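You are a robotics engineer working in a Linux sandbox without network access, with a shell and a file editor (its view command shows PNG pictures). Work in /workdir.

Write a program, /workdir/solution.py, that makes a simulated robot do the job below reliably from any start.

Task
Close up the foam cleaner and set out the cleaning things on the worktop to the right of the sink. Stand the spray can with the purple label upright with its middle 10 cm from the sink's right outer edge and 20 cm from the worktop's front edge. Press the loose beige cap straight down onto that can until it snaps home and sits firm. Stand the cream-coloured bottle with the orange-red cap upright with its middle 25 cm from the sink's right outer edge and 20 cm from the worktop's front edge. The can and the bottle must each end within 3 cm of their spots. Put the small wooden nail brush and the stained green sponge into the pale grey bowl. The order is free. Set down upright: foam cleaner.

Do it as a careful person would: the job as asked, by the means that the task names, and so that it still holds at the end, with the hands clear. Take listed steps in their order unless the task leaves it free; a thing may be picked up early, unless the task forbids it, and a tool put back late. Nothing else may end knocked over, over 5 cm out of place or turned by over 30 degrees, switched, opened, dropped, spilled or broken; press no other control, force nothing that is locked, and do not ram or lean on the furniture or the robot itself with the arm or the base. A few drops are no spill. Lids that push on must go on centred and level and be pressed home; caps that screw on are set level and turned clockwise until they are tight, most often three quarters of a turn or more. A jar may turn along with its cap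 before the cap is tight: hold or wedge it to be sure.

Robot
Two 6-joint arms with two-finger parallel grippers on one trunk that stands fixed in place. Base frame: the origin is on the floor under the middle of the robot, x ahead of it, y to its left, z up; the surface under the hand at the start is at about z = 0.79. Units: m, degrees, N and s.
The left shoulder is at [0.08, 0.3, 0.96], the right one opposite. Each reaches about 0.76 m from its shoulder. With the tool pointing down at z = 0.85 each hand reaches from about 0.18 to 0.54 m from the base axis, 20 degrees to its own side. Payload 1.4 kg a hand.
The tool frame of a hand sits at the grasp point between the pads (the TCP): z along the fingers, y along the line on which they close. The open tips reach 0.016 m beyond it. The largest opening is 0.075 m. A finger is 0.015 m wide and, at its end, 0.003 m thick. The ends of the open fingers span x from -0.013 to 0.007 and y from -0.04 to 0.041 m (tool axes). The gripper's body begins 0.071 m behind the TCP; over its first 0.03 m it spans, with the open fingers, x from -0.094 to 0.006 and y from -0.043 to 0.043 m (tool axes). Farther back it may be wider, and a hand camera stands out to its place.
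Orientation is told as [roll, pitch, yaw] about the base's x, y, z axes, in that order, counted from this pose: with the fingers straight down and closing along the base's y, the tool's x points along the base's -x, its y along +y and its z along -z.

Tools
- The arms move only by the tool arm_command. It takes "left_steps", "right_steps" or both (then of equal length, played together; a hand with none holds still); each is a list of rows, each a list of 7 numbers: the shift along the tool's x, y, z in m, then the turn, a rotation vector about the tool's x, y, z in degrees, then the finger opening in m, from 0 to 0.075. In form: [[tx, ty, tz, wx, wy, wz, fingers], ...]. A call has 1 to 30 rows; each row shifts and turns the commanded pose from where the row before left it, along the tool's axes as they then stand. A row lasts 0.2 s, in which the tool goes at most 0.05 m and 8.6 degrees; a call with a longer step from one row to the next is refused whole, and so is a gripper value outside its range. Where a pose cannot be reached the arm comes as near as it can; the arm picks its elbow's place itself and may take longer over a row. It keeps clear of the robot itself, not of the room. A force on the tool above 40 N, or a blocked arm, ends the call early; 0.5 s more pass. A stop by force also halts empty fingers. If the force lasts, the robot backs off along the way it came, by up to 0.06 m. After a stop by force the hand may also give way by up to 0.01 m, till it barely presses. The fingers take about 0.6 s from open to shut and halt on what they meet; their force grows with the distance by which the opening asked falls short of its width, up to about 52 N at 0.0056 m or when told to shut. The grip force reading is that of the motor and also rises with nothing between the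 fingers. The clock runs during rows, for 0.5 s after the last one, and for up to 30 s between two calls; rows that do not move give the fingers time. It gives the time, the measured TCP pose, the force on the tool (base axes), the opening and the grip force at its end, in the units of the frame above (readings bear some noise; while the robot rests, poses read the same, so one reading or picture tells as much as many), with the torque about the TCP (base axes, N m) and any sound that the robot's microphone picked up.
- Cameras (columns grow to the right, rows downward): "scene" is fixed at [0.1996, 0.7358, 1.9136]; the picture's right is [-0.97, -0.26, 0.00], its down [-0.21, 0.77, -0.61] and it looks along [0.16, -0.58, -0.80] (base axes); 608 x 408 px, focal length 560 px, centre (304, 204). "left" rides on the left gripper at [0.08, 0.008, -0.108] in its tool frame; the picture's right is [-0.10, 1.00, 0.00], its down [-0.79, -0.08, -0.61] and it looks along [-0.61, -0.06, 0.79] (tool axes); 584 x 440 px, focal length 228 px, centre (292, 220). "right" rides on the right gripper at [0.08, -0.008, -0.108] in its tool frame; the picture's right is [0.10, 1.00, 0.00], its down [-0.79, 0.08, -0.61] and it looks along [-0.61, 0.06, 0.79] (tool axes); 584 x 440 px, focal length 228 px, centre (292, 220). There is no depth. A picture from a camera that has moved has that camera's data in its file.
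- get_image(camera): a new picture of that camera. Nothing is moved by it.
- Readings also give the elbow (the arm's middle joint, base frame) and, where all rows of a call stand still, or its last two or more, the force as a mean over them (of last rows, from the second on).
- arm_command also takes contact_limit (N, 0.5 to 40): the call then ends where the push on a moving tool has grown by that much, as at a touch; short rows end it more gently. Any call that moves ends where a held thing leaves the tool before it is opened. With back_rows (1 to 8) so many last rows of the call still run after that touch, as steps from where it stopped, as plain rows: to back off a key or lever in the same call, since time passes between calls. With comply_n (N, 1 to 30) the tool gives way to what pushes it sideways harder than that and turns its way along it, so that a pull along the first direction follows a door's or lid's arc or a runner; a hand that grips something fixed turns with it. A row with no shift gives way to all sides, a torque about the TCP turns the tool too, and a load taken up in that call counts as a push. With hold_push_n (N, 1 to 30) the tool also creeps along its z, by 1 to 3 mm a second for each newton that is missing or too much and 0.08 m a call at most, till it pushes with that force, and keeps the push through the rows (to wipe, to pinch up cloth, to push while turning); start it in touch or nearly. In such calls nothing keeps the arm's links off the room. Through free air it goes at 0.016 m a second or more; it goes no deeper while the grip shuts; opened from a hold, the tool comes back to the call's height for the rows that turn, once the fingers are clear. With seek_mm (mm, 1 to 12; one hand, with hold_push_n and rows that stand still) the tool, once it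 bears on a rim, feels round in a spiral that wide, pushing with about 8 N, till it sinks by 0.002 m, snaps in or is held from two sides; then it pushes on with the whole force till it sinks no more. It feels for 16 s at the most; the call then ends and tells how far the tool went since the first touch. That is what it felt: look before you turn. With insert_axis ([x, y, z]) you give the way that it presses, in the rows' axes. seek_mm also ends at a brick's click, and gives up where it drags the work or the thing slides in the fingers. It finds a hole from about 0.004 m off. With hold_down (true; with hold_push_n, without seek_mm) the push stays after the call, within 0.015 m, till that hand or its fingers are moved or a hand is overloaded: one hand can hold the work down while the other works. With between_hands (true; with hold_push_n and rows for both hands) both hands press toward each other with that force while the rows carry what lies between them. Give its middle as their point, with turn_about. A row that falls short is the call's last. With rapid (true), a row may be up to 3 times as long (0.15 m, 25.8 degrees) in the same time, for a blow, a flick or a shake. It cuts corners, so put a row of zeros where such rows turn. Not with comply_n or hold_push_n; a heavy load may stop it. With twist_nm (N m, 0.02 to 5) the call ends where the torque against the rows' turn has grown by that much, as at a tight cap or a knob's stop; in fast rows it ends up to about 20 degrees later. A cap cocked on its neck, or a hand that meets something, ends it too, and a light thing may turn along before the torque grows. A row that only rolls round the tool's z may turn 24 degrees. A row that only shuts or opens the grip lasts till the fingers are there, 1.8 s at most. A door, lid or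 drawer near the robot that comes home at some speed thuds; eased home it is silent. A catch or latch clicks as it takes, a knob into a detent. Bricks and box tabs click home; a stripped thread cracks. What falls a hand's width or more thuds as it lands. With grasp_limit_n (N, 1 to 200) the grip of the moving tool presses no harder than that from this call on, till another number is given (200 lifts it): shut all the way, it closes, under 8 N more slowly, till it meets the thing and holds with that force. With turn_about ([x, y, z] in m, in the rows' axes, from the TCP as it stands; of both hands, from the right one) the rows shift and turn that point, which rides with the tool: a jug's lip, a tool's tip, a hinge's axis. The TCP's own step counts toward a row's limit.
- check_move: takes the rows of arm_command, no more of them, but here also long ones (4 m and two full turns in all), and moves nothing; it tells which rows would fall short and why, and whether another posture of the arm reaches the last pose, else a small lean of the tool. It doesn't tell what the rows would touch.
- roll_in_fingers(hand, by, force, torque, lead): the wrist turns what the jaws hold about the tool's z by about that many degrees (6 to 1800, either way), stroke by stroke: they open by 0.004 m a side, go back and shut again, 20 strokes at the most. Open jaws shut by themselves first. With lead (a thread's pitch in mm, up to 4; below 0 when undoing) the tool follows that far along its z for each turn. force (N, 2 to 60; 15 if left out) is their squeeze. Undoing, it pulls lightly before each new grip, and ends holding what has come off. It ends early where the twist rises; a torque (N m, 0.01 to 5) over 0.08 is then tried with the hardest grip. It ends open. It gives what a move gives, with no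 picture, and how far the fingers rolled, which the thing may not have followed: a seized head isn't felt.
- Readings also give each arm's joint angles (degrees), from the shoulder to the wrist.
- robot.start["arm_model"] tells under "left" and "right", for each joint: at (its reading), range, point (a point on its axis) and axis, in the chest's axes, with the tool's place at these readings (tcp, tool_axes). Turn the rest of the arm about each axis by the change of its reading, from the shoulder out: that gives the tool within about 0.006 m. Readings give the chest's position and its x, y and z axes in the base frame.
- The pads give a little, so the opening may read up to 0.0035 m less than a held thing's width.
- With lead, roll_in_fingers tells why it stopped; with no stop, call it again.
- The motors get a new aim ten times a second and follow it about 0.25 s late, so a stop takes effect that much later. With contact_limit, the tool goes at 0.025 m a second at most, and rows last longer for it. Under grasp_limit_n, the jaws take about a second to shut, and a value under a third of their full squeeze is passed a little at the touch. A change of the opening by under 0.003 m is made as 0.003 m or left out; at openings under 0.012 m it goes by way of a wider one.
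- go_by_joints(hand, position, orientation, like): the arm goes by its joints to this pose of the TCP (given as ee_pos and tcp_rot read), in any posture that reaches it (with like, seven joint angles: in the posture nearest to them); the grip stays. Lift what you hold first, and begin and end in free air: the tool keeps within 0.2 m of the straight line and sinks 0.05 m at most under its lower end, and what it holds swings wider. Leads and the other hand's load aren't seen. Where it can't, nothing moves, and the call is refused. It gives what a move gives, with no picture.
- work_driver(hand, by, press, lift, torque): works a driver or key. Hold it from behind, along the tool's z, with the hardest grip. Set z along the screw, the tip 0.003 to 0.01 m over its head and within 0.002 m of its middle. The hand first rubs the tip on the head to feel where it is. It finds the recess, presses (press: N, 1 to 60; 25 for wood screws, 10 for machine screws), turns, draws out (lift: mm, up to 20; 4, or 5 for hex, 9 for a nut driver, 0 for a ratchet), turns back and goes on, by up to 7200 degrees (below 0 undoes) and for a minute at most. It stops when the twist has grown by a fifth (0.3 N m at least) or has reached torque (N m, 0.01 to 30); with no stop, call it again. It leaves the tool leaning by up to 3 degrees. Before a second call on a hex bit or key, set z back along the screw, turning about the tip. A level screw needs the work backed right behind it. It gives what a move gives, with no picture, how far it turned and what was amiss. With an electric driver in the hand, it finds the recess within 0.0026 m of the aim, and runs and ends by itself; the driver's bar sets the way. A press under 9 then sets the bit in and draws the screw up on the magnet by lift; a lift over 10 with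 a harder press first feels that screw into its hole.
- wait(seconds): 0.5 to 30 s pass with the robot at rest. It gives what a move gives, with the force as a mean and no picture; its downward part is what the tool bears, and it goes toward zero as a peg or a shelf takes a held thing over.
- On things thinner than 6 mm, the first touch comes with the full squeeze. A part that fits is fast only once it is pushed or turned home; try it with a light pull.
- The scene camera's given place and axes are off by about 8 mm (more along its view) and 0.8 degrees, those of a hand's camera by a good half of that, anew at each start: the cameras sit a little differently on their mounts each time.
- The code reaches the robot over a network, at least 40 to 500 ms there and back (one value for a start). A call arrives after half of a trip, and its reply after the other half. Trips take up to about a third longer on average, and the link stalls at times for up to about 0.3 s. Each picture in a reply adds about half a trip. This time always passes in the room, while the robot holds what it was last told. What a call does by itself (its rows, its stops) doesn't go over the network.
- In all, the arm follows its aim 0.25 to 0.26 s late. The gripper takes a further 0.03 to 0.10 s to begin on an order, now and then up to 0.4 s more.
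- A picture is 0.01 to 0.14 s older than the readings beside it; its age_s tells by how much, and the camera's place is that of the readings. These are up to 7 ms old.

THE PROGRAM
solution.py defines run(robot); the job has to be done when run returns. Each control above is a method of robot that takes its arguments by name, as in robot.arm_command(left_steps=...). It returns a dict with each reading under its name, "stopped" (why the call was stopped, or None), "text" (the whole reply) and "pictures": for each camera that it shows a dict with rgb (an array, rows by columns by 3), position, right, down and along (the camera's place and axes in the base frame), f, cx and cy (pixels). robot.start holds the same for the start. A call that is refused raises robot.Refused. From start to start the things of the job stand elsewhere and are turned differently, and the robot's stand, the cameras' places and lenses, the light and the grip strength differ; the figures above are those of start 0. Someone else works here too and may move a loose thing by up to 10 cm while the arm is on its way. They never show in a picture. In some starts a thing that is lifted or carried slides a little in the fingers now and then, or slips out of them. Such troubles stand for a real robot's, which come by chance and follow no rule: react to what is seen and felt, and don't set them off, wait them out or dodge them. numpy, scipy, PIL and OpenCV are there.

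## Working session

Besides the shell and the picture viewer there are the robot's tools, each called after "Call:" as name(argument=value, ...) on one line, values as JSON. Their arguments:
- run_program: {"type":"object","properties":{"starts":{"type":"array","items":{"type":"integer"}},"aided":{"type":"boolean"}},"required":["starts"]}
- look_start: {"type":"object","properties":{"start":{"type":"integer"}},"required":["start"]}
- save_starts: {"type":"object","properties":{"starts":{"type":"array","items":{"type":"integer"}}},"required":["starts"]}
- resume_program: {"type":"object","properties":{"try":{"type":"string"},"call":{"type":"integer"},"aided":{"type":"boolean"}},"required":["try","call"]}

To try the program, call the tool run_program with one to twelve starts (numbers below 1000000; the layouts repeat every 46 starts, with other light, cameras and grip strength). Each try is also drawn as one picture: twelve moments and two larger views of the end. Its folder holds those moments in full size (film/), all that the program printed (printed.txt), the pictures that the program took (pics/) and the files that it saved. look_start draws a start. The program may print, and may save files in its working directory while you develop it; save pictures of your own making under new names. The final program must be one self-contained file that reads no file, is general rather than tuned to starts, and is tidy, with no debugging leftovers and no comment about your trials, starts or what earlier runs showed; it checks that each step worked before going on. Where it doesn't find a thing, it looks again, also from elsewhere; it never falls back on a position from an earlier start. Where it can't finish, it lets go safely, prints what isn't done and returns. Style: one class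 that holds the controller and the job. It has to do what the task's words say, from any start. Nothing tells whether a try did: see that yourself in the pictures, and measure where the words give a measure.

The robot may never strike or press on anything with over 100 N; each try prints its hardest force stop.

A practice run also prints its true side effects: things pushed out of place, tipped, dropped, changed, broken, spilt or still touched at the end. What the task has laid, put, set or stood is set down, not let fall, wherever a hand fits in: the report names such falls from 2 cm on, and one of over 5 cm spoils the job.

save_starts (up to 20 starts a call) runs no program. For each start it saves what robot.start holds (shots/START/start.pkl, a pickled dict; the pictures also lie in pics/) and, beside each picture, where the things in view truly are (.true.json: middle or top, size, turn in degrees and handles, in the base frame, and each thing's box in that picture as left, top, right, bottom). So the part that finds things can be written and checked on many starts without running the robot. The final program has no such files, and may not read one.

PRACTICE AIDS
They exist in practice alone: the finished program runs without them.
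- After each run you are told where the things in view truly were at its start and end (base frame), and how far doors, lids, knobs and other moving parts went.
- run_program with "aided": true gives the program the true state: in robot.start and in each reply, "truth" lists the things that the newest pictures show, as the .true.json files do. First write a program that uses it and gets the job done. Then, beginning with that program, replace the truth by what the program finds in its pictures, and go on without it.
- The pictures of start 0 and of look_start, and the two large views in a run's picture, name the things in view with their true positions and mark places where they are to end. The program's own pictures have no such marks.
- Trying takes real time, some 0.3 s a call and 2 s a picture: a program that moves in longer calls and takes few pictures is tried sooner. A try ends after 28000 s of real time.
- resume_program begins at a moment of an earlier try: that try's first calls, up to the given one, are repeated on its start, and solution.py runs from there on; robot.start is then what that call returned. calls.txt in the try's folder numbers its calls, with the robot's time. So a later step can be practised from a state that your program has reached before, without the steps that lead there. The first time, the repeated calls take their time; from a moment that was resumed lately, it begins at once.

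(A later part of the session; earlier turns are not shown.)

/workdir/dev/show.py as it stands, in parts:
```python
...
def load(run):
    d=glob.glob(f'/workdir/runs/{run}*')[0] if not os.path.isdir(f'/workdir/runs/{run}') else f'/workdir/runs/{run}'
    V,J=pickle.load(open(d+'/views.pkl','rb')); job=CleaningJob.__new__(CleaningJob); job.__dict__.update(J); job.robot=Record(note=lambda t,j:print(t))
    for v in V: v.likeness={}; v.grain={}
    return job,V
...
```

```bash
cd /workdir; cat src/30_calib.py src/40_see.py src/45_things.py
```

```text
    # ------------------------------------------------------------------ pictures

    def look(self, name):
        """Take a picture and find out where its camera truly was."""
        view = self.make_view(name, self.robot.get_image(camera=name)["pictures"][name])
        if self.map and name != "scene" and abs(self.arms[name].load) < 1:
            self.locate(view)
        self.last_view = view  #DEV
        if hasattr(self.robot, "view"): self.robot.view(view)  #DEV
        return view

    def make_view(self, name, picture):
        """Wrap a picture with the best guess of its camera's true pose."""
        view = Record(name=name, rgb=np.ascontiguousarray(picture["rgb"]), f=picture["f"],
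                      centre=np.array([picture["cx"], picture["cy"]]) - 0.5, grain={}, likeness={})
        if name == "scene":
            u, _, vt = np.linalg.svd(np.column_stack([picture[k] for k in ("right", "down", "along")]))
            view.given = np.array(picture["position"], float), u @ vt
            view.place, view.axes = self.scene_pose or view.given
        else:
            arm = self.arms[name]
            view.q = self.joints(arm)
            view.place, view.axes = true_camera(name, view.q, arm.error, arm.load)
        view.clear = self.robot_mask(view)
        return view

    def robot_mask(self, view):
        """1 where no part of the robot hides the view."""
        clear = np.ones(view.rgb.shape[:2], np.uint8)
        for arm in self.arms.values():
            if arm.hand == view.name:
                place, axes = self.tool_in(view)
                for part in gripper_parts(self.width(arm)):
                    shape = cv2.convexHull(project(view, place + part @ axes.T)[0].astype(np.int32))
                    cv2.fillConvexPoly(clear, shape, 0)
            else:
                centres, radii = self.body(arm, self.joints(arm), OPEN)
                for pixel, depth, radius in zip(*project(view, centres), radii):
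                    if depth > 0.04:
                        size = (radius + 0.008) * view.f / depth
                        cv2.circle(clear, pixel.astype(int).tolist(), int(size), 0, -1)
        return cv2.erode(clear, np.ones((5, 5), np.uint8))

    def tool_in(self, view):
        """The true tool pose at the moment of a hand's picture."""
        mount = camera_mount(view.name, self.arms[view.name].error)
        return compose((view.place, view.axes), invert(mount))

    # --------------------------------------------------------------- calibration

    def grain(self, view, key):
        """The fine pattern of the worktop or wall as a view shows it, and where it is sharp."""
        plane = self.planes[key]
        grey = np.log(cv2.cvtColor(view.rgb, cv2.COLOR_RGB2GRAY).astype(np.float32) + 8)
        rows, columns = np.mgrid[:grey.shape[0], :grey.shape[1]]
        gap = (plane.corner - view.place) @ plane.normal
        steep = rays(view, np.stack([columns, rows], axis=-1)) @ plane.normal * np.sign(gap)
        sharp = steep > np.sqrt(abs(gap) / view.f / (3.5 * plane.cell))
        valid = rectify(view, view.clear * sharp, plane, cv2.INTER_NEAREST)
        image = blur(rectify(view, grey - np.median(grey), plane, cv2.INTER_CUBIC), 1.0)
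        image -= blur(image, 5)
        view.grain[key] = image / np.sqrt(blur(image * image, 8) + 0.004 ** 2), valid

    @staticmethod
    def keypoints(image, valid):
        sift = cv2.SIFT_create(contrastThreshold=0.02)
        grey = np.clip(image * 45 + 128, 0, 255).astype(np.uint8)
        found = {point.pt: point for point in sift.detect(grey, cv2.erode(valid, np.ones((7, 7))))}
        points = sorted(found.values(), key=lambda point: -point.response * point.size)[:2000]
        for point in points:
            point.angle = 0
        points, marks = sift.compute(grey, points)
        return np.array([point.pt for point in points], np.float32).reshape(-1, 2), marks

    @staticmethod
    def match_keypoints(first, second, reach=60):
        """Matching cells of two sheets that may be far out of register."""
        (a, marks_a), (b, marks_b) = first, second
        if min(len(a), len(b)) < 20:
            return None
        cost = (marks_a ** 2).sum(1)[:, None] + (marks_b ** 2).sum(1) - 2 * marks_a @ marks_b.T
        for axis in range(2):
            cost[np.abs(a[:, None, axis] - b[:, axis]) > reach] = np.inf
        own, partner = np.arange(len(a)), cost.argmin(axis=1)
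        best, mutual = cost[own, partner], cost.argmin(axis=0)[partner] == own
        cost[own, partner] = np.inf
        good = mutual & (best < 0.72 * cost.min(axis=1))
        if good.sum() < 16:
            return None
        a, b = a[good], b[partner[good]]
        fits = cv2.findHomography(a, b, cv2.RANSAC, 2.5)[1].ravel() > 0
        return (a[fits], b[fits]) if fits.sum() >= 16 else None

    @staticmethod
    def match_patches(first, second, reach=7, half=10, step=14):
        """Matching cells of two sheets that are nearly in register."""
        (image_a, valid_a), (image_b, valid_b) = first, second
        wide = half + reach
        both = cv2.erode(valid_a & valid_b, np.ones((2 * half + 1, 2 * half + 1)))
        pairs = []
        for y, x in np.argwhere(both[wide:-wide:step, wide:-wide:step]) * step + wide:
            score = cv2.matchTemplate(image_b[y - wide:y + wide + 1, x - wide:x + wide + 1],
                                      image_a[y - half:y + half + 1, x - half:x + half + 1],
                                      cv2.TM_CCOEFF_NORMED)
            _, peak, _, (u, v) = cv2.minMaxLoc(score)
            if peak < 0.6 or not (0 < u < 2 * reach and 0 < v < 2 * reach):
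                continue
            (nw, north, ne), (west, _, east), (sw, south, se) = score[v - 1:v + 2, u - 1:u + 2]
            gx, gy = (east - west) / 2, (south - north) / 2
            xx, yy, xy = 2 * peak - east - west, 2 * peak - north - south, (ne + sw - nw - se) / 4
            det = xx * yy - xy * xy
            if det > 0.02 * (xx + yy) > 0:
                pairs.append((x, y, x + u - reach + (yy * gx - xy * gy) / det,
                              y + v - reach + (xx * gy - xy * gx) / det))
        return np.hsplit(np.array(pairs), 2) if len(pairs) >= 6 else None

    def link(self, key, first, second, cells):
        plane = self.planes[key]
        a, b = (project(view, plane.corner + own @ plane.steps)[0]
                for view, own in zip((first, second), cells))
        return Record(key=key, first=first, second=second, a=a, b=b)

    def link_terms(self, link):
        """Weighted misfits of a link, with their slopes for both poses and the plane."""
        plane, first, second = self.planes[link.key], link.first, link.second
        ray = rays(first, link.a)
        steep = ray @ plane.normal
        depth = (plane.corner - first.place) @ plane.normal / steep
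        point = first.place + ray * depth[:, None]
        pixel, far = project(second, point)
        flat = (pixel - second.centre) / second.f
        by_point = (second.axes.T[:2] - flat[:, :, None] * second.axes.T[2]) \
            * (second.f / np.maximum(far, 0.02))[:, None, None]
        by_plane = by_point @ (ray / steep[:, None])[:, :, None]
        by_place = by_point - by_plane * plane.normal
        slopes = np.concatenate([
            by_place, np.cross((point - first.place)[:, None], by_place),
            -by_point, np.cross(by_point, (point - second.place)[:, None]),
            by_plane * (link.key == "wall")], axis=-1)
        stretch = by_place @ first.axes[:, :2] * (depth / first.f)[:, None, None]
        weight = np.linalg.inv(np.linalg.cholesky(np.eye(2) + stretch @ stretch.mT)) / 0.3
        return (weight @ (pixel - link.b)[:, :, None])[..., 0], weight @ slopes

    def pose_terms(self, view):
        """Weighted gap between a view's pose and the one the readings give, with slopes."""
        pose = view.place, view.axes
        if view.name == "scene":
            return pose_gap(pose, view.given) / SCENE_PLAY, np.diag(1 / SCENE_PLAY)
        error = self.arms[view.name].error
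        expected = true_camera(view.name, view.q, error)
        if not hasattr(view, "slopes"):
            view.slopes = np.column_stack([
                pose_gap(true_camera(view.name, view.q, error + step), expected) / step.sum()
                for step in np.diag(ERROR_SPREAD / 100)])
        return (pose_gap(pose, expected) / ARM_PLAY,
                np.hstack([np.eye(6), -view.slopes]) / ARM_PLAY[:, None])

    def adjust(self, views, links, rounds, lenient, free_wall=False):
        """Fit the views' poses and the arms' errors to the links; return the normal matrix."""
        count, width = 6 * len(views), len(ERROR_MEAN)
        slots = {id(view): 6 * k + np.arange(6) for k, view in enumerate(views)}
        slots.update({hand: count + width * k + np.arange(width) for k, hand in enumerate(SIDE)})
        wall = count + 2 * width
        fixed = np.full(6, wall + 1)
        for k in range(rounds):
            normal, pull = np.zeros((wall + 2, wall + 2)), np.zeros(wall + 2)

            def add(where, misfit, slopes):
                normal[np.ix_(where, where)] += slopes.T @ slopes
                pull[where] -= slopes.T @ misfit

            for link in links:
                misfit, slopes = self.link_terms(link)
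                size = np.linalg.norm(misfit, axis=1)
                trust = (1 + (size / max(1.2, lenient * 0.4 ** k)) ** 2) ** -0.5
                link.agreed = int((size < 2).sum())
                add(np.r_[slots.get(id(link.first), fixed), slots[id(link.second)],
                          wall if free_wall else wall + 1],
                    (misfit * trust[:, None]).ravel(), (slopes * trust[:, None, None]).reshape(-1, 13))
            for view in views:
                add(np.r_[slots[id(view)], slots.get(view.name, [])].astype(int),
                    *self.pose_terms(view))
            for hand, arm in self.arms.items():
                normal[np.ix_(slots[hand], slots[hand])] += arm.certainty
                pull[slots[hand]] += arm.certainty @ (arm.mean - arm.error)
            normal[wall, wall] += 1 / 0.05 ** 2
            step = np.linalg.solve(normal[:-1, :-1], pull[:-1])
            for view in views:
                view.place = view.place + step[slots[id(view)][:3]]
                view.axes = spin(step[slots[id(view)][3:]]) @ view.axes
            for hand, arm in self.arms.items():
                arm.error = arm.error + step[slots[hand]]
            if free_wall:
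                self.planes["wall"].corner += self.planes["wall"].normal * step[wall]
        return normal[:-1, :-1], slots

    def register(self, views, rounds):
        """Match the patterns between all pairs of views and adjust to them."""
        links = []
        for key in self.planes:
            for view in views:
                self.grain(view, key)
            for first, second in itertools.combinations(views, 2):
                cells = self.match_patches(first.grain[key], second.grain[key])
                if cells is not None:
                    links.append(self.link(key, first, second, cells))
        normal, slots = self.adjust(views, links, rounds, 20, free_wall="wall" in self.planes)
        return links, normal, slots

    def calibrate(self, views):
        """Work out the arms' errors from a round of views, which then serve as the map."""
        for view in views:
            self.grain(view, "top")
        marks = [self.keypoints(*view.grain["top"]) for view in views]
        links = []
        for i, j in itertools.combinations(range(len(views)), 2):
            cells = self.match_keypoints(marks[i], marks[j])
            if cells is not None:
                links.append(self.link("top", views[i], views[j], cells))
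        self.adjust(views, links, 8, 150)
        self.register(views, 5)
        self.find_white(views)
        self.find_edges(views)
        self.planes["wall"] = sheet([self.corner[0] + WORKTOP_DEPTH, self.corner[1] + 0.6, 1.5],
                                    [0, -1, 0], [0, 0, -1], 0.9, 0.66, 0.003)
        links, normal, slots = self.register(views, 6)
        self.find_edges(views)
        for hand, arm in self.arms.items():
            arm.mean, arm.certainty = arm.error, normal[np.ix_(slots[hand], slots[hand])]
        for view in views:
            view.agreed = sum(link.agreed for link in links
                              if view is link.first or view is link.second)
            if view.name == "scene":
                self.scene_pose = view.place, view.axes
        self.map = [view for view in views if view.agreed >= 60]
        for view, key in itertools.product(self.map, self.planes):
            self.grain(view, key)

    def locate(self, view):
        """Find a new hand view's true pose in the map, and learn more about its arm."""
        links = []
        for key in self.planes:
            self.grain(view, key)
            shared = [(view.grain[key][1] & known.grain[key][1]).sum() for known in self.map]
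            for k in np.argsort(shared)[-4:]:
                cells = self.match_patches(self.map[k].grain[key], view.grain[key])
                if cells is not None:
                    links.append(self.link(key, self.map[k], view, cells))
        before = view.place, view.axes  #DEV
        normal, slots = self.adjust([view], links, 5, 20)
        arm, own = self.arms[view.name], np.ix_(slots[view.name], slots[view.name])
        arm.mean, arm.certainty = arm.error, np.linalg.inv(np.linalg.inv(normal)[own])
        self.note("  locate", sum(link.agreed for link in links), pose_gap((view.place, view.axes), before) * ([1000] * 3 + [57.3] * 3))  #DEV

    # -------------------------------------------------------------------- seeing

    def find_white(self, views):
        """Take each camera's colour of the worktop as its neutral."""
        patch = sheet([0.6, -0.05, TOP], [0, -1, 0], [-1, 0, 0], 0.55, 0.3, 0.005)
        for name in {view.name for view in views}:
            seen = [rectify(view, blur(view.rgb, 2), patch)[rectify(view, view.clear, patch) > 0]
                    for view in views if view.name == name]
            self.white[name] = np.median(self.log_colour(np.concatenate(seen)), axis=0)

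    @staticmethod
    def log_colour(rgb):
        """Redness, blueness and brightness, as logarithms."""
        red, green, blue = np.moveaxis(np.log(rgb.astype(np.float32) + 6), -1, 0)
        return np.stack([red - green, blue - green, (red + green + blue) / 3], axis=-1)

    def colour(self, view):
        if not hasattr(view, "colour"):
            view.colour = self.log_colour(view.rgb) - self.white[view.name]
        return view.colour

    def find_edges(self, views):
        """Find the worktop's front edge and the sink's right outer edge."""
        plane = sheet([0.1, -0.5, TOP], [0, 1, 0], [1, 0, 0], 1.0, 0.6, 0.002)
        layers = np.ma.masked_array(
            [rectify(view, self.colour(view), plane) for view in views],
            [np.dstack([rectify(view, view.clear, plane) == 0] * 3) for view in views])
        red, blue, bright = np.moveaxis(np.ma.median(layers, axis=0).filled(0), -1, 0)
        foreign = np.clip(np.hypot(red, blue) / 0.15 + np.maximum(-bright - 0.3, 0) / 0.4, 0, 1)
        front = step_in(-foreign.mean(axis=1), 8)
        rows = slice(int(front) + 65, int(front) + 130)
        side = step_in(np.clip(blue[rows] / 0.12, 0, 1).mean(axis=0), 25)
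        self.corner = plane.corner + np.array([front, side, 0]) * plane.cell + EDGE_ROUNDING

    def likeness(self, view, colour):
        """How well each pixel of a view matches a colour, from 0 to 1."""
        if colour not in view.likeness:
            mean, spread = np.array(colour, np.float32)
            apart = (blur(self.colour(view), 0.8) - mean) / spread
            view.likeness[colour] = np.exp(-0.25 * (apart ** 2).sum(axis=-1))
        return view.likeness[colour]

    def tint(self, thing, views):
        """How well the better half of a thing's patch shows its colour in the better views."""
        kind = self.kinds[thing.name]
        patch = hull(loop(0, kind.ring), loop(0, 0.9 * kind.ring)) + kind.patch
        shares = []
        for view in views:
            pixels, depth = project(view, (thing.place + patch @ thing.axes.T)[None])
            seen = sample(view.clear, pixels) * (depth > 0.03)
            if seen.sum() >= 12:
                shares.append(better_half(sample(self.likeness(view, kind.colour), pixels)[seen > 0]))
        return better_half(shares) if shares else 0.0

    def sightings(self, name, views, low, high, level=0.0):
        """The likeliest poses of a thing between two corners, going by its colour alone."""
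        kind = self.kinds[name]
        plane = sheet([*low[:2], TOP + level + kind.patch[2]], [1, 0, 0], [0, 1, 0],
                      *(high - low)[:2], 0.003)
        seen = [rectify(view, view.clear.astype(np.float32), plane) for view in views]
        votes = sum(rectify(view, self.likeness(view, kind.colour), plane) * weight
                    for view, weight in zip(views, seen)) / (sum(seen) + 0.5)
        smooth = blur(votes, 0.6 * kind.radius / plane.cell)
        cells = np.moveaxis(np.mgrid[:votes.shape[0], :votes.shape[1]][::-1], 0, -1)
        for _ in range(4):
            _, peak, _, cell = cv2.minMaxLoc(smooth)
            apart = np.linalg.norm(cells - cell, axis=-1) * plane.cell
            blob = cells[(apart < 0.06) & (votes >= 0.7 * peak)]
            smooth[apart < kind.radius + 0.015] = 0
            if peak > 0.06 and len(blob) > 2:
                long_way = heading_of(np.linalg.eigh(np.cov(blob.T))[1][:, 1])
                for axes in turn(2, long_way + np.array(kind.turns or [0])):
                    place = plane.corner + np.array(cell) @ plane.steps - axes @ kind.patch
                    yield Record(name=name, place=place, axes=axes)

    def edge_profiles(self, view, points, moves, origin, near_side):
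        """Contrast across the outline of a convex piece, and how the moves shift that outline."""
        pixels, depth = project(view, points)
        near = (depth > 0.02) & (np.abs(pixels - view.centre).max(axis=1) < 3 * view.f)
        if near.sum() < 16:
            return None
        points, pixels, depth = points[near], pixels[near], depth[near]
        order = cv2.convexHull(pixels.astype(np.float32), returnPoints=False).ravel()
        order = np.r_[order, order[0]]
        along = np.r_[0, np.cumsum(np.linalg.norm(np.diff(pixels[order], axis=0), axis=1))]
        stations = np.arange(0.01, along[-1], max(4.0, along[-1] / 90))
        side = np.searchsorted(along, stations) - 1
        share = ((stations - along[side]) / np.diff(along)[side])[:, None]
        near, far = share / depth[order[side + 1], None], (1 - share) / depth[order[side], None]
        spots = (points[order[side + 1]] * near + points[order[side]] * far) / (near + far)
        tangent = unit(pixels[order[side + 1]] - pixels[order[side]])
        normal, at = tangent[:, ::-1] * [1, -1], project(view, spots)[0]
        shifts = np.column_stack([
            ((project(view, spots + move[:3] + np.cross(move[3:], spots - origin))[0] - at)
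             * normal).sum(axis=1) for move in moves])
        reach = int(min(np.abs(shifts).sum(axis=1).max() * FIT_STEPS, 70)) + 6
        line = at[:, None] + np.arange(-reach, reach + 1)[:, None] * normal[:, None]
        profile = sum(sample(self.colour(view), line + k * tangent[:, None])
                      for k in (-1.5, 0, 1.5)) / (3 * COLOUR_NOISE)
        step = np.linalg.norm(cv2.filter2D(profile, -1, STEP_FILTER), axis=-1)
        valid = cv2.erode(sample(view.clear, line), np.ones((1, 5), np.uint8))
        if near_side:
            valid[((spots - points.mean(axis=0)) * (view.place - spots)).sum(axis=1) < 0] = 0
        contrast = valid * (step / (step + 2) - PLAIN_CONTRAST)
        spread = max(0.4 * np.abs(shifts).mean(axis=0).max(), 0.1)
        return cv2.GaussianBlur(contrast, (0, 1), spread), valid, shifts

    def fit(self, thing, views, moves):
        """Shift a thing by multiples of the given moves till its outlines lie on edges."""
        grid = np.array(list(itertools.product(range(-FIT_STEPS, FIT_STEPS + 1), repeat=len(moves))))
        score, weight, count = -0.001 * (grid ** 2).sum(axis=1), np.zeros(len(grid)), 0
        kind = self.kinds[thing.name]
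        pieces = [(outline, False) for outline in kind.outlines] + [(band, True) for band in getattr(kind, "bands", ())]
        for view, (piece, near_side) in itertools.product(views, pieces):
            profiles = self.edge_profiles(view, thing.place + piece @ thing.axes.T, moves, thing.place, near_side)
            if profiles is not None:
                contrast, valid, shifts = profiles
                where = np.stack(np.broadcast_arrays(shifts @ grid.T + contrast.shape[1] // 2,
                                                     np.arange(len(shifts))[:, None]), axis=-1)
                score += sample(contrast, where).sum(axis=0)
                weight += sample(valid, where).sum(axis=0)
                count += len(shifts)
        best = score.argmax()
        move = grid[best] @ moves
        fitted = Record(name=thing.name, place=thing.place + move[:3], axes=spin(move[3:]) @ thing.axes,
                        contrast=score[best] / (weight[best] + 15), support=score[best],
                        seen=weight[best] / max(count, 1))
        fitted.tint = self.tint(fitted, views)
        fitted.sureness = fitted.contrast / kind.contrast + 0.4 * fitted.tint
        return fitted

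    def fit_standing(self, thing, views, steps=(0.0025, 0.001, 0.0004)):
        """Refine the pose of a thing that stands on a level surface."""
        moves = np.diag([1, 1, 0, 0, 0, 20.0])[[0, 1, 5] if self.kinds[thing.name].turns else [0, 1]]
        for step in steps:
            thing = self.fit(thing, views, moves * step)
        return thing

    def search(self, name, views):
        """The best match for a thing on the worktop right of the sink, or None."""
        low, high = self.corner + [0, -0.9, 0], self.corner + [WORKTOP_DEPTH, 0.06, 0]
        others = self.things_blocks(skip=[name])
        rough = [self.fit_standing(seed, views, (0.004, 0.002))
                 for seed in self.sightings(name, views, low, high)]
        rough = [thing for thing in rough
                 if not len(others) or distances(thing.place + 0.02 * UP, others) > 0.012]
        if not rough:
            return None
        thing = self.fit_standing(max(rough, key=lambda thing: thing.support * thing.tint ** 0.5), views)
        self.note("search", name, thing.place * 1000, heading_of(thing.axes[:, 0]), thing.contrast, float(thing.tint), thing.sureness)  #DEV
        return thing if thing.sureness > 0.95 and thing.tint > 0.3 else None

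    def things_blocks(self, skip):
        return np.vstack([np.zeros((0, 8))] + [
            placed(self.kinds[name].blocks, thing.place, heading_of(thing.axes[:, 0]))
            for name, thing in self.things.items() if name not in skip])
```

```bash
cd /workdir; ls -la runs/012_start53 runs/012_start56; tail -8 runs/012_start53/calls.txt; du -sh runs; df -h . | tail -1; grep -n -A40 "gripped bottle" runs/012_start56/notes.txt | cut -c1-200 | head -90
```

```text
runs/012_start53:
total 1868
drwxr-xr-x  4 agent agent    4096 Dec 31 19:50 .
drwxr-xr-x 38 agent agent    4096 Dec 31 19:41 ..
-rw-r--r--  1 agent agent    3653 Jan  1  1970 calls.txt
drwxr-xr-x  2 agent agent    4096 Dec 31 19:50 film
-rw-r--r--  1 agent agent 1814150 Jan  1  1970 film.png
drwxr-xr-x  2 agent agent    4096 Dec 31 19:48 pics
-rw-r--r--  1 agent agent       0 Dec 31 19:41 printed.txt
-rw-r--r--  1 agent agent   74742 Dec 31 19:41 solution.py

runs/012_start56:
total 77016
drwxr-xr-x  4 agent agent     4096 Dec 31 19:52 .
drwxr-xr-x 38 agent agent     4096 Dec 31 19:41 ..
-rw-r--r--  1 agent agent     4170 Jan  1  1970 calls.txt
drwxr-xr-x  2 agent agent     4096 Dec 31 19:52 film
-rw-r--r--  1 agent agent  1871902 Jan  1  1970 film.png
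-rw-r--r--  1 agent agent   310188 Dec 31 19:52 log.pkl
-rw-r--r--  1 agent agent    10308 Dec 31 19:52 notes.txt
drwxr-xr-x  2 agent agent     4096 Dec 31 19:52 pics
-rw-r--r--  1 agent agent      130 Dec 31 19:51 printed.txt
-rw-r--r--  1 agent agent    74742 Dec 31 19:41 solution.py
-rw-r--r--  1 agent agent 76556913 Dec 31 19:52 views.pkl
156 261.3 s get_image
157 263.3 s arm_command
158 264.3 s arm_command
159 265.9 s arm_command
160 268.1 s arm_command
161 269.1 s arm_command
162 270.0 s arm_command
163 270.1 s get_image
2.2G	runs
/dev/vda        252G  4.7G   77G   6% /
151:149|44 gripped bottle 30.80 39.90
152-150|44   weigh 4.00 0.59 [ -0.6  -0.6 -14.9]
153-151|44   weigh 4.47 0.48 [ 0.7  0.7 -4.9]
154-152|44   weigh 4.86 -0.71 [ 0.8  0.7 -5.4]
155-153|44 STOP stopped in row 2 (left hand): the held thing left the tool; the commanded pose is now the measured one clock: 332.4 left_ee_pos: [0.7444, -0.0077, 1.0939] left_tcp_rot: [179.4, -85.3, 
156-155|44 TROUBLE the arm was stopped
157-155|44 release bottle [780.8 -20.5 875. ] 9.91
158-158|45 search bottle [628.5 138.1 790. ] -39.51 0.19 0.00 0.51
159-158|45 travel left [ 559.2   69.2 1134.5] room [34.3 34.3 57.3]
160-160|45   locate 89 [ 0.6  0.5 -0.2  0.   0.   0.1]
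161-160|46 search bottle [749.  -8. 790.] -98.11 0.43 0.93 1.50
162-161|47 grip bottle left 1.57 5 [ 3.   0.   0.   3.5 49.3]
163-161|47 travel left [ 676.1   24.6 1026.2] room [57.5 54.9 54.9]
164-164|47   locate 5 [-0.4 -0.4  0.4  0.1 -0.  -0.2]
165-164|48 recheck bottle [-7.5  4.   0. ] 0.38 0.81 1.33
166-165|48   settle [-0.7 -0.5  3.2  0.2 -0.3 -0.4]
167-166|48   settle [-0.1  0.2  0.6 -0.2  0.1  0. ]
168-167|48   locate 0 [0. 0. 0. 0. 0. 0.]
169-167|49 recheck bottle [ 1.  -2.5  0. ] 0.38 0.51 1.19
170-168|49   settle [ 0.5  0.4  1.  -0.2  0.1  0.5]
171-169|49   locate 0 [0. 0. 0. 0. 0. 0.]
172-169|50 recheck bottle [3.1 2.9 0. ] 0.35 0.31 1.04
173-170|50   settle [ 0.2  0.5  0.5 -0.2  0.1  0.5]
174:171|50 gripped bottle 30.80 40.00
175-172|50   weigh 4.00 0.02 [  0.5   1.4 -14.8]
176-172|50   settle [  0.5   1.4 -14.8   0.4   1.3   0.1]
177-173|50   settle [  1.1   1.4 -11.9   0.5   1.    0.1]
178-174|50   settle [ 1.2 -0.4 -2.4  0.3  0.4 -0. ]
179-175|51 held bottle 30.80 [-2.1  1.2 -0.7  0.5  0.8  0. ] 17.02 0.27 slid [ 2.1 -1.1  1.3  0.  -0.   0. ] 16.64
180-175|51 travel left [ 476.8 -184.1 1036.7] room [ 4.2  4.2 39. ]
181-176|51 STOP stopped in row 12 (left hand): the held thing left the tool; the commanded pose is now the measured one clock: 376.5 left_ee_pos: [0.62, 0.0219, 1.0851] left_tcp_rot: [-173.1, -85.4, 1
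182-178|51 TROUBLE the arm was stopped
183-178|51 release bottle [654.1   9.1 865.7] 8.78
184-181|52 search bottle [677.  26. 790.] -110.38 0.37 0.88 1.31
185-181|52 travel left [ 580.1   60.3 1103. ] room [86.5 61.3 61.3]
186-183|52   locate 70 [ 0.4  0.6  0.1 -0.   0.   0.2]
187-183|53 search bottle [677.  25. 790.] -110.14 0.44 0.92 1.53
188-183|53 travel left [ 210.  520. 1030.] room [61.4 46.5 46.5]
```

```bash
cd /workdir; cat > dev/plog.py <<'EOF'
import pickle,sys,numpy as np
run=sys.argv[1]; a,b=int(sys.argv[2]),int(sys.argv[3])
L=pickle.load(open(f'/workdir/runs/{run}/log.pkl','rb'))
np.set_printoptions(precision=4,suppress=True,linewidth=200)
for i in range(a,min(b+1,len(L))):
    n,k,r=L[i]
    h='left' if ('left_steps' in k or k.get('hand')=='left') else 'right' if ('right_steps' in k or k.get('hand')=='right') else None
    if len(sys.argv)>4: h=sys.argv[4]
    s=f'{i} {n} t={r.get("clock")} '
    if n=='arm_command':
        rows=np.array(k.get('left_steps') or k.get('right_steps')); s+=f'rows={len(rows)} sum={rows[:,:3].sum(0)*1000} rot={rows[:,3:6].sum(0)} op={rows[-1,6]}'
    if h and h+'_ee_pos' in r:
        s+=f'\n     pos={np.array(r[h+"_ee_pos"])} F={r[h+"_wrist_force"]} T={r[h+"_wrist_torque"]} w={r[h+"_grip_width"]} gf={r[h+"_gripper_force"]} q={r[h+"_joint angles"]} stop={r.get("stopped")}'
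    if 'heard' in r.get('text',''): s+=' '+r['text'][r['text'].index('heard'):][:60]
    print(s)
EOF
python3 dev/plog.py 012_start56 147 157 left; python3 dev/plog.py 012_start56 170 179 left; grep -n -A22 "gripped bottle" runs/012_start57/notes.txt | cut -c1-200
```

```text
147 get_image t=None 
148 arm_command t=322.0 rows=3 sum=[-0.0479  0.2883  0.7895] rot=[1.6287 0.0324 0.2027] op=0.05
     pos=[ 0.7432 -0.0087  1.0128] F=[-2.4, 0.6, -0.6] T=[0.02, 0.0, 0.04] w=0.0517 gf=0.0 q=[21.8, 68.4, 0.0, 30.7, -4.0, 78.8, 1.1] stop=None
149 arm_command t=323.9 rows=2 sum=[0. 0. 0.] rot=[0. 0. 0.] op=0.0
     pos=[ 0.7436 -0.0079  1.0132] F=[-4.2, 1.9, 0.3] T=[-0.09, -0.08, -0.02] w=0.0308 gf=39.9 q=[21.6, 68.5, 0.0, 30.4, -3.9, 78.4, 1.2] stop=None
150 arm_command t=326.8 rows=8 sum=[-79.4955  -1.0737  -1.0427] rot=[ 0.1574 -9.3326  1.9004] op=0.0
     pos=[ 0.7434 -0.0093  1.0174] F=[-4.6, 1.0, -5.7] T=[-0.04, -0.05, -0.05] w=0.0308 gf=40.8 q=[21.7, 71.1, 0.0, 23.2, 1.8, 78.4, 1.0] stop=None
151 arm_command t=328.2 rows=2 sum=[-8.7055 -0.1138  0.1524] rot=[ 0.0234 -1.232   0.2524] op=0.0
     pos=[ 0.7449 -0.008   1.0279] F=[9.0, -2.9, -5.8] T=[0.06, 0.16, 0.01] w=0.0308 gf=40.5 q=[21.6, 71.3, 0.0, 21.8, 1.7, 78.4, 1.0] stop=None
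152 arm_command t=329.6 rows=2 sum=[-7.0905 -0.0832  0.1683] rot=[ 0.0189 -1.0024  0.2055] op=0.0
     pos=[ 0.7451 -0.008   1.028 ] F=[-3.9, 0.5, -5.8] T=[0.01, 0.03, 0.0] w=0.0308 gf=40.4 q=[21.6, 70.2, 0.0, 24.5, -0.4, 78.4, 1.0] stop=None
153 arm_command t=332.4 rows=2 sum=[10.9151  0.1069 -0.3598] rot=[-0.0288  1.5318 -0.3141] op=0.0
     pos=[ 0.7444 -0.0077  1.0939] F=[-1.9, 0.8, 0.0] T=[-0.01, -0.01, 0.02] w=0.0 gf=45.4 q=[21.6, 68.1, 0.0, 22.1, -4.9, 78.4, 0.9] stop=stopped in row 2 (left hand): the held thing left the tool; the commanded pose is now the measured one
154 wait t=333.9 
     pos=[ 0.7442 -0.0078  1.094 ] F=[1.1, 0.8, 0.0] T=[0.07, 0.0, 0.02] w=0.0 gf=45.4 q=[21.6, 67.8, 0.0, 22.6, -5.1, 78.4, 0.9] stop=None
155 go_by_joints t=335.0 
     pos=[ 0.7442 -0.0078  1.094 ] F=[0.9, 0.1, 0.0] T=[-0.01, 0.02, -0.01] w=0.0 gf=45.3 q=[21.6, 67.8, 0.0, 22.6, -5.1, 78.4, 0.9] stop=None
156 arm_command t=336.9 rows=2 sum=[0. 0. 0.] rot=[0. 0. 0.] op=0.075
     pos=[ 0.7441 -0.008   1.094 ] F=[0.6, -0.4, 0.7] T=[0.02, 0.01, -0.02] w=0.0749 gf=0.1 q=[21.6, 67.8, 0.0, 22.6, -5.1, 78.4, 0.9] stop=None
157 arm_command t=340.5 rows=13 sum=[ -6.2691   0.8094 -81.8021] rot=[ 0.0845 -0.4488 -0.183 ] op=0.075
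     pos=[0.6769 0.0358 1.0826] F=[6.0, -2.4, 0.6] T=[0.05, 0.05, 0.04] w=0.0749 gf=0.1 q=[19.9, 38.9, 0.0, 77.7, -30.7, 77.0, 1.2] stop=None
170 arm_command t=362.5 rows=3 sum=[-0.2903  3.9648  1.3447] rot=[1.1516 0.0176 0.0402] op=0.05
     pos=[ 0.7445 -0.0048  1.0133] F=[-9.1, 3.0, -1.0] T=[-0.04, -0.09, 0.04] w=0.0502 gf=0.1 q=[22.7, 66.8, 0.0, 33.8, -5.6, 84.5, 1.6] stop=None
171 arm_command t=364.7 rows=2 sum=[0. 0. 0.] rot=[0. 0. 0.] op=0.0
     pos=[ 0.7447 -0.0049  1.0143] F=[-4.4, 1.7, 0.0] T=[0.02, -0.06, 0.01] w=0.0308 gf=40.0 q=[22.6, 66.9, 0.0, 33.4, -5.4, 83.9, 1.4] stop=None
172 arm_command t=367.3 rows=8 sum=[-80.4845  -1.9833  -0.7844] rot=[ 0.2659 -9.5644  0.9911] op=0.0
     pos=[ 0.7451 -0.0041  1.0175] F=[-11.5, 4.1, -5.2] T=[0.04, -0.08, 0.0] w=0.0308 gf=40.8 q=[22.5, 67.9, 0.0, 30.0, -2.2, 83.9, 1.5] stop=None
173 arm_command t=368.6 rows=2 sum=[-12.5958  -1.4635  -0.3093] rot=[ 0.0787 -1.1644  0.2029] op=0.0
     pos=[ 0.7457 -0.004   1.0203] F=[-12.5, 4.7, -5.7] T=[-0.09, -0.12, 0.05] w=0.0308 gf=40.6 q=[22.5, 68.2, 0.0, 28.9, -1.7, 83.9, 1.3] stop=None
174 arm_command t=370.0 rows=2 sum=[-10.2241  -1.6816  -0.4847] rot=[ 0.0844 -0.9616  0.0073] op=0.0
     pos=[ 0.7459 -0.0058  1.0298] F=[1.5, -1.3, -5.3] T=[0.01, 0.0, -0.01] w=0.0308 gf=40.4 q=[22.6, 69.2, 0.0, 25.4, 0.2, 84.0, 1.3] stop=None
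175 get_image t=None 
176 arm_command t=376.5 rows=30 sum=[  20.3859 -289.7785 -115.4828] rot=[ 7.0203  1.0111 -4.5903] op=0.0
     pos=[0.62   0.0219 1.0851] F=[0.2, -0.7, 0.2] T=[0.05, 0.03, 0.05] w=0.0 gf=35.8 q=[24.1, 28.3, 0.0, 94.6, -37.5, 81.8, 1.2] stop=stopped in row 12 (left hand): the held thing left the tool; the commanded pose is now the measured one
177 wait t=377.9 
     pos=[0.62   0.022  1.0851] F=[0.1, 0.9, 0.7] T=[0.05, 0.01, 0.01] w=0.0 gf=35.9 q=[24.1, 28.3, 0.0, 94.6, -37.6, 81.8, 1.2] stop=None
178 go_by_joints t=379.2 
     pos=[0.6202 0.0223 1.0851] F=[0.8, 0.0, 0.3] T=[0.0, 0.01, 0.01] w=0.0 gf=36.5 q=[24.1, 28.3, 0.0, 94.6, -37.6, 81.7, 1.2] stop=None
179 arm_command t=381.2 rows=2 sum=[0. 0. 0.] rot=[0. 0. 0.] op=0.075
     pos=[0.6201 0.0221 1.085 ] F=[0.0, -0.2, 0.1] T=[-0.01, 0.02, -0.02] w=0.0745 gf=0.0 q=[24.1, 28.3, 0.0, 94.6, -37.6, 81.8, 1.2] stop=None
157:154|46 gripped bottle 30.60 44.50
158-155|46   weigh 4.00 0.66 [-1.9  0.5 -9. ]
159-156|46 STOP stopped in row 2 (left hand): the arm was blocked; the commanded pose is now the measured one clock: 253.2 left_ee_pos: [0.7112, -0.0167, 1.062] left_tcp_rot: [-179.3, -88.2, 150.1] le
160-158|46 TROUBLE the arm was stopped
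161-158|46 travel left [ 558.   -3. 1036.] room [-16.6 -16.6  39. ]
162-159|46 STOP stopped in row 21 (left hand): the held thing left the tool; the commanded pose is now the measured one clock: 261.7 left_ee_pos: [0.5357, -0.0042, 1.1537] left_tcp_rot: [179.0, -75.4,
```

```bash
cd /workdir; python3 dev/plog.py 012_start57 152 162 left; cat runs/012_start57/printed.txt; for r in runs/012_*; do echo $r; grep -A5 "gripped bottle" $r/notes.txt | grep -E "gripped|weigh" | cut -c1-100; grep "grip bottle" $r/notes.txt; done 2>/dev/null
```

```text
152 get_image t=None 
153 arm_command t=247.9 rows=3 sum=[ 0.0989 -2.8221  2.312 ] rot=[ 1.6037 -0.0045  0.1984] op=0.05
     pos=[ 0.7118 -0.0171  1.0595] F=[-8.1, 3.9, -0.9] T=[-0.08, -0.04, 0.05] w=0.0508 gf=0.1 q=[25.0, 53.4, 0.0, 57.2, -24.5, 85.9, 0.0] stop=None
154 arm_command t=249.4 rows=2 sum=[0. 0. 0.] rot=[0. 0. 0.] op=0.0
     pos=[ 0.712  -0.0172  1.0596] F=[-6.2, 3.5, -0.3] T=[-0.14, -0.03, 0.03] w=0.0306 gf=44.5 q=[25.0, 53.5, 0.0, 57.0, -24.5, 85.9, 0.1] stop=None
155 arm_command t=251.6 rows=8 sum=[-92.6964   0.735    5.3759] rot=[ -0.0451 -10.7315   0.8181] op=0.0
     pos=[ 0.7106 -0.0177  1.07  ] F=[-5.5, 3.0, -5.3] T=[-0.06, 0.02, -0.06] w=0.0306 gf=44.5 q=[25.0, 52.9, 0.0, 55.2, -21.3, 85.8, -0.1] stop=None
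156 arm_command t=253.2 rows=2 sum=[-9.1323  0.1082  0.9749] rot=[-0.0072 -1.3795  0.1048] op=0.0
     pos=[ 0.7112 -0.0167  1.062 ] F=[1.1, -0.5, -0.1] T=[-0.07, 0.09, 0.01] w=0.0306 gf=44.5 q=[25.0, 53.2, 0.0, 55.0, -20.0, 85.7, 0.2] stop=stopped in row 2 (left hand): the arm was blocked; the commanded pose is now the measured one
157 wait t=254.3 
     pos=[ 0.7112 -0.0167  1.062 ] F=[2.0, -0.4, -0.6] T=[-0.01, 0.13, -0.02] w=0.0306 gf=44.7 q=[24.9, 53.2, 0.0, 55.0, -20.0, 85.7, 0.2] stop=None
158 go_by_joints t=255.1 
     pos=[ 0.7105 -0.0172  1.0648] F=[-1.0, 1.3, -3.6] T=[-0.04, 0.07, -0.07] w=0.0306 gf=45.1 q=[25.0, 52.9, 0.0, 55.2, -20.2, 85.8, 0.1] stop=None
159 arm_command t=261.7 rows=24 sum=[ -36.6308  -77.824  -129.5233] rot=[ 6.0097 -2.6815 -0.6568] op=0.0
     pos=[ 0.5357 -0.0042  1.1537] F=[-2.0, 1.6, 0.4] T=[0.04, -0.01, -0.04] w=0.0 gf=14.7 q=[32.0, 13.6, 0.0, 108.9, -47.0, 88.1, 0.2] stop=stopped in row 21 (left hand): the held thing left the tool; the commanded pose is now the measured one
160 wait t=262.9 
     pos=[ 0.5359 -0.0035  1.154 ] F=[-0.3, 0.3, 0.4] T=[0.03, -0.03, -0.02] w=0.0 gf=14.0 q=[31.9, 13.6, 0.0, 108.8, -47.0, 88.0, 0.2] stop=None heard: thud
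stops so far: 1
161 go_by_joints t=263.6 
     pos=[ 0.5361 -0.0031  1.154 ] F=[0.7, -0.3, -0.2] T=[-0.03, 0.02, 0.0] w=0.0 gf=14.5 q=[31.9, 13.6, 0.0, 108.8, -47.0, 88.0, 0.2] stop=None
Trouble in standing the bottle on its spot: the arm was stopped.
glide
    self.drive(arm, *route(arm.goal, goal, bends, np.interp(eased * covered[-1], covered, share)),
    ~~~~~~~~~~^^^^^^^^^^^^^^^^^^^^^^^^^^^^^^^^^^^^^^^^^^^^^^^^^^^^^^^^^^^^^^^^^^^^^^^^^^^^^^^^^^^^
               arm.load + change * eased)
               ^^^^^^^^^^^^^^^^^^^^^^^^^^
  File "solution.py", line 927, in drive
    self.send(arm, rows)
    ~~~~~~~~~^^^^^^^^^^^
  File "solution.py", line 897, in send
    raise Trouble("the arm was stopped")
<run_path>.Trouble: the arm was stopped

runs/012_start48
146|44 gripped bottle 30.60 40.80
147|44   weigh 4.00 0.56 [ 0.2 -1.4 -8.4]
148|44   weigh 4.45 0.50 [-0.1 -1.1 -5.4]
149|44   weigh 4.84 0.23 [ 0.7 -1.3  1.7]
134|41 grip bottle right 0.78 19 [ 3.   0.   0.   5.6 57.1]
runs/012_start50
151|44 gripped bottle 30.40 44.60
152|44   weigh 4.00 0.76 [-0.7  0.7 -5.5]
153|44   weigh 4.61 0.15 [ 0.5  0.7 -1.3]
139|41 grip bottle left 0.70 16 [ 3.   0.   0.   5.6 60.1]
runs/012_start51
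164|47 gripped bottle 30.40 50.10
165|47   weigh 4.00 0.62 [  0.4   0.7 -13.6]
166|47   weigh 4.50 0.19 [ 0.4  0.7 -8.6]
155|44 grip bottle left 0.70 16 [ 3.   0.   0.   5.6 67.3]
runs/012_start53
runs/012_start54
160|47 gripped bottle 30.80 41.20
161|47   weigh 4.00 0.53 [ 0.4 -0.7 -8.8]
162|47   weigh 4.42 0.59 [ 1.4 -1.3 -2.9]
163|47   weigh 4.89 0.26 [ 1.2 -0.4  0.4]
148|44 grip bottle right 0.76 16 [ 3.   0.   0.   5.6 57.2]
runs/012_start56
149|44 gripped bottle 30.80 39.90
150|44   weigh 4.00 0.59 [ -0.6  -0.6 -14.9]
151|44   weigh 4.47 0.48 [ 0.7  0.7 -4.9]
152|44   weigh 4.86 -0.71 [ 0.8  0.7 -5.4]
171|50 gripped bottle 30.80 40.00
172|50   weigh 4.00 0.02 [  0.5   1.4 -14.8]
134|41 grip bottle left 1.30 8 [ 3.   0.   0.   5.6 58.8]
161|47 grip bottle left 1.57 5 [ 3.   0.   0.   3.5 49.3]
runs/012_start57
154|46 gripped bottle 30.60 44.50
155|46   weigh 4.00 0.66 [-1.9  0.5 -9. ]
143|43 grip bottle left 0.71 30 [ 3.   0.   0.   5.6 51.6]
runs/012_start58
175|51 gripped bottle 30.50 40.30
176|51   weigh 4.00 0.68 [-1.1  0.6 -9.6]
177|51   weigh 4.54 0.50 [-0.6 -0.4 -6.6]
178|51   weigh 4.94 0.04 [ 0.6 -0.8 -3.6]
166|48 grip bottle left 0.69 18 [15.   0.   0.   5.5 75.4]
runs/012_start59
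151|44 gripped bottle 30.40 44.30
152|44   weigh 4.00 0.40 [ 0.4  1.6 -7.3]
153|44   weigh 4.32 0.39 [ 0.6  1.6 -7. ]
154|44   weigh 4.63 0.28 [ 1.1  1.3 -4.8]
138|41 grip bottle left 0.71 18 [ 3.   0.   0.   5.6 50.5]
runs/012_start60
170|44 gripped bottle 30.40 39.20
171|44   weigh 4.00 0.77 [-1.8  0.7 -6.3]
172|44   weigh 4.62 0.37 [-0.3  1.1 -2.4]
173|44   weigh 4.91 0.11 [ 0.6  0.7 -1.1]
161|41 grip bottle left 0.69 16 [22.   0.   0.   5.5 86.2]
runs/012_start61
179|52 gripped bottle 30.40 40.20
180|52   weigh 4.00 0.22 [ -0.1  -0.6 -11.7]
160|49 grip bottle right 0.71 16 [ 3.   0.   0.   5.6 54.9]
runs/012_start62
156|44 gripped bottle 30.40 45.00
157|44   weigh 4.00 0.48 [ -0.    0.9 -11.3]
158|44   weigh 4.39 0.66 [ 0.3  1.1 -6.5]
159|44   weigh 4.91 0.22 [ 1.   0.3 -2.3]
147|41 grip bottle left 0.75 17 [ 3.   0.   0.   5.6 62.8]
```

```bash
cd /workdir; cat > dev/t_gap.py <<'EOF'
import pickle,sys,glob,numpy as np
from scipy.spatial.transform import Rotation as R
np.set_printoptions(precision=1,suppress=True,linewidth=200)
D=np.diag([-1.,1,-1])
def pose(r,h): return np.array(r[h+'_ee_pos']),R.from_euler('xyz',r[h+'_tcp_rot'],degrees=True).as_matrix()@D
for run in sorted(glob.glob('/workdir/runs/'+sys.argv[1])):
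    try: L=pickle.load(open(run+'/log.pkl','rb'))
    except Exception: continue
    cmd={h:pose(L[0][2],h) for h in('left','right')}; out=[]; last=L[0][2]
    for i,(n,k,r) in enumerate(L):
        if n=='go_by_joints':
            cmd[k['hand']]=(np.array(k['position']),R.from_euler('xyz',k['orientation'],degrees=True).as_matrix()@D)
        if n!='arm_command': continue
        h='left' if 'left_steps' in k else 'right'
        p,a=cmd[h]
        for row in k[h+'_steps']:
            p=p+a@row[:3]; a=a@R.from_rotvec(row[3:6],degrees=True).as_matrix()
        cmd[h]=(p,a); m=pose(last if r['stopped'] else r,h)
        out.append((np.linalg.norm(p-m[0])*1000,np.degrees(R.from_matrix(a@m[1].T).magnitude()),i,len(k[h+'_steps']),(r['stopped'] or '')[20:60]))
        if r['stopped']: cmd[h]=pose(r,h)
        last=r
    out.sort(reverse=True)
    print(run[-11:],['%.0fmm %.1fdeg @%d n%d %s'%o for o in out[:4]])
EOF
python3 dev/t_gap.py '01[012]_*'
```

```text
/010_start0 ['45mm 6.8deg @86 n8 ', '35mm 6.3deg @88 n11 ', '25mm 4.8deg @91 n2 ', '24mm 5.0deg @92 n2 ']
/010_start1 ['86mm 11.9deg @151 n2 ', '83mm 11.5deg @150 n2 ', '80mm 11.4deg @152 n2 ', '79mm 10.9deg @149 n8 ']
010_start11 ['77mm 15.3deg @116 n6 ', '76mm 10.8deg @133 n8 ', '73mm 10.6deg @134 n2 ', '58mm 11.6deg @115 n6 ']
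010_start14 ['394mm 32.9deg @205 n3 ', '394mm 32.9deg @211 n3 ', '394mm 32.7deg @168 n3 ', '393mm 32.9deg @180 n3 ']
010_start39 ['86mm 14.1deg @154 n2 ', '79mm 13.1deg @153 n2 ', '77mm 12.5deg @155 n2 ', '74mm 12.1deg @152 n2 ']
/010_start6 ['87mm 12.0deg @164 n2 ', '85mm 11.8deg @163 n2 ', '82mm 11.3deg @162 n2 ', '82mm 11.4deg @165 n2 ']
012_start48 ['86mm 11.8deg @148 n2 ', '86mm 11.8deg @149 n2 ', '83mm 11.0deg @147 n8 ', '65mm 13.1deg @129 n6 ']
012_start50 ['78mm 15.8deg @134 n6 ', '72mm 10.6deg @153 n2 ', '67mm 10.1deg @152 n8 ', '58mm 11.7deg @133 n6 ']
012_start51 ['83mm 11.4deg @167 n2 ', '81mm 11.3deg @168 n2 ', '80mm 11.1deg @166 n2 ', '77mm 10.7deg @165 n8 ']
012_start54 ['85mm 11.9deg @163 n2 ', '81mm 11.3deg @162 n2 ', '81mm 10.9deg @161 n8 ', '63mm 12.9deg @143 n6 ']
012_start56 ['330mm 12.5deg @176 n30 eft hand): the held thing left the tool;', '81mm 10.9deg @152 n2 ', '79mm 10.9deg @174 n2 ', '78mm 10.6deg @173 n2 ']
012_start57 ['179mm 13.8deg @159 n24 eft hand): the held thing left the tool;', '84mm 12.1deg @156 n2 ft hand): the arm was blocked; the comma', '78mm 15.4deg @138 n6 ', '75mm 10.8deg @155 n8 ']
012_start58 ['214mm 8.4deg @35 n23 ight hand): the held thing left the tool', '76mm 11.0deg @178 n2 ', '73mm 10.8deg @177 n2 ', '69mm 10.1deg @176 n8 ']
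012_start59 ['83mm 16.8deg @133 n6 ', '81mm 11.4deg @155 n2 ', '79mm 11.2deg @154 n2 ', '76mm 10.8deg @153 n2 ']
012_start60 ['61mm 9.7deg @173 n2 ', '58mm 9.5deg @172 n2 ', '55mm 7.9deg @103 n2 ', '54mm 8.8deg @171 n8 ']
012_start61 ['80mm 11.6deg @185 n2 ', '77mm 11.4deg @184 n2 ', '71mm 10.4deg @183 n2 ', '66mm 13.1deg @155 n6 ']
012_start62 ['85mm 16.9deg @142 n6 ', '74mm 10.8deg @159 n2 ', '70mm 10.3deg @158 n2 ', '68mm 9.7deg @157 n8 ']
```

```bash
cd /workdir; sed -n 150,162p runs/012_start57/calls.txt; python3 - <<'EOF'
import pickle
L=pickle.load(open('/workdir/runs/012_start57/log.pkl','rb'))
print(L[156][1]); print(L[156][2]['text'])
print(L[155][1])
EOF
ls runs/012_start57/pics | tail -5
```

```text
150 245.6 s arm_command
151 246.6 s arm_command
152 246.6 s get_image
153 247.9 s arm_command
154 249.4 s arm_command
155 251.6 s arm_command
156 253.2 s arm_command
157 254.3 s wait
158 255.1 s go_by_joints
159 261.7 s arm_command
160 262.9 s wait
161 263.6 s go_by_joints
{'left_steps': [[-0.004565748469182007, 5.351207583431661e-05, 0.0004804479363510472, -0.0035634810596509693, -0.6897151966093824, 0.052420243575434046, 0.0], [-0.004566510547994285, 5.4696912725138436e-05, 0.0004944688539324504, -0.00362081704797494, -0.6897664484423772, 0.052407475412548345, 0.0]]}
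clock: 253.2
left_ee_pos: [0.7112, -0.0167, 1.062]
left_tcp_rot: [-179.3, -88.2, 150.1]
left_wrist_force: [1.1, -0.5, -0.1]
left_wrist_torque: [-0.07, 0.09, 0.01]
left_grip_width: 0.0306
left_gripper_force: 44.5
left_joint angles: [25.0, 53.2, 0.0, 55.0, -20.0, 85.7, 0.2]
left_elbow: [0.27, 0.2021, 1.1178]
right_ee_pos: [0.2259, -0.5243, 1.0345]
right_tcp_rot: [-0.3, -25.5, -57.2]
right_wrist_force: [0.7, 1.3, 0.1]
right_wrist_torque: [-0.02, 0.03, -0.03]
right_grip_width: 0.0749
right_gripper_force: 0.1
right_joint angles: [-52.9, -11.3, 0.0, 103.2, 62.6, 92.1, 3.9]
right_elbow: [0.0411, -0.275, 1.2188]
left joints allow a turn about the tool's z of: [110.0, -110.0]
chest position: [-0.0, -0.0, 0.9601]
chest axes: [[1.0, 0.0, 0.0], [0.0, 1.0, 0.0], [0.0, 0.0, 1.0]]
stops so far: 1
stopped in row 2 (left hand): the arm was blocked; the commanded pose is now the measured one
{'left_steps': [[-0.0038670054586020797, 2.134543695020419e-05, 0.00013795812331407475, 0.004969025657422081, -0.4375298719558428, 0.03411238129630171, 0.0], [-0.01068626447444343, 6.601541406009437e-05, 0.0003954935320537034, -0.005388705148060865, -1.2156712657072157, 0.09263672566180944, 0.0], [-0.015917427407380114, 0.00010108790701268688, 0.0006162253805307438, -0.008232479011808697, -1.8119563578619762, 0.1380436802439614, 0.0], [-0.018650604829452133, 0.00012845673804168234, 0.0008394186342675081, -0.009969937137481058, -2.1256071639161886, 0.1618846976078457, 0.0], [-0.018504219061677096, 0.0001425596619511471, 0.00101597101633788, -0.010250997844428216, -2.112499358989207, 0.1608195869673358, 0.0], [-0.01332201448445558, 0.00013828557134570874, 0.0011593767333710758, -0.008460414042247821, -1.602786097372122, 0.12207077400675562, 0.0], [-0.00869639358862273, 9.995667118317675e-05, 0.0008759150221666623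, -0.005737699080169408, -1.0549373482699205, 0.08032777820299711, 0.0], [-0.0030524411703714005, 3.728896405669202e-05, 0.0003355014915045196, -0.002038818230511849, -0.37049057532759855, 0.0282049892520132, 0.0]]}
172_left.png
174_left.json
174_left.png
177_left.json
177_left.png
```

```bash
cd /workdir; cat > solution.py <<'EOF'
import numpy as np
from scipy.spatial.transform import Rotation as R
def run(robot):
    u=np.array([-0.0927,0.00074,0.0054,-0.045,-10.73,0.82])
    state={'sum':0.0}
    def go(tag,shares):
        r=robot.arm_command(left_steps=[[*(u*s),0.0] for s in shares])
        state['sum']+=sum(shares)
        print(tag,len(shares),'sum %.2f'%state['sum'],r['clock'],r['left_ee_pos'],r['left_wrist_force'],r['left_grip_width'],(r['stopped'] or '')[:60])
        if r['stopped']: state['sum']=0.0
        return r['stopped']
    state['sum']=1.0
    ease=lambda n,t: np.diff((1-np.cos(np.linspace(0,np.pi,n+1)))/2)*t
    go('same',[0.05,0.05])
    for name,steps in [('n8 to1.1',[ease(8,1.1)]),('n8 1.0 + n4',[ease(8,1.0),ease(4,.1)]),('n8 1.0 + n2 again',[ease(8,1.0),ease(2,.1)]),('n8 1.0 +n1',[ease(8,1.0),[.1]]),('1.1 still',[ease(8,1.1),[0,0,0]]),('1.1 small',[ease(8,1.1),[.01,.01],[.01,.01],[-.01,-.01]]),('1.0 small',[ease(8,1.0),[.01,.01],[.01,.01],[.01,.01],[.01,.01],[.01,.01],[.01,.01]])]:
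        if state['sum']: go(' back',ease(8,-state['sum']))
        for s in steps:
            if go(name,list(s)): break
EOF
```

```text
(no output)
```

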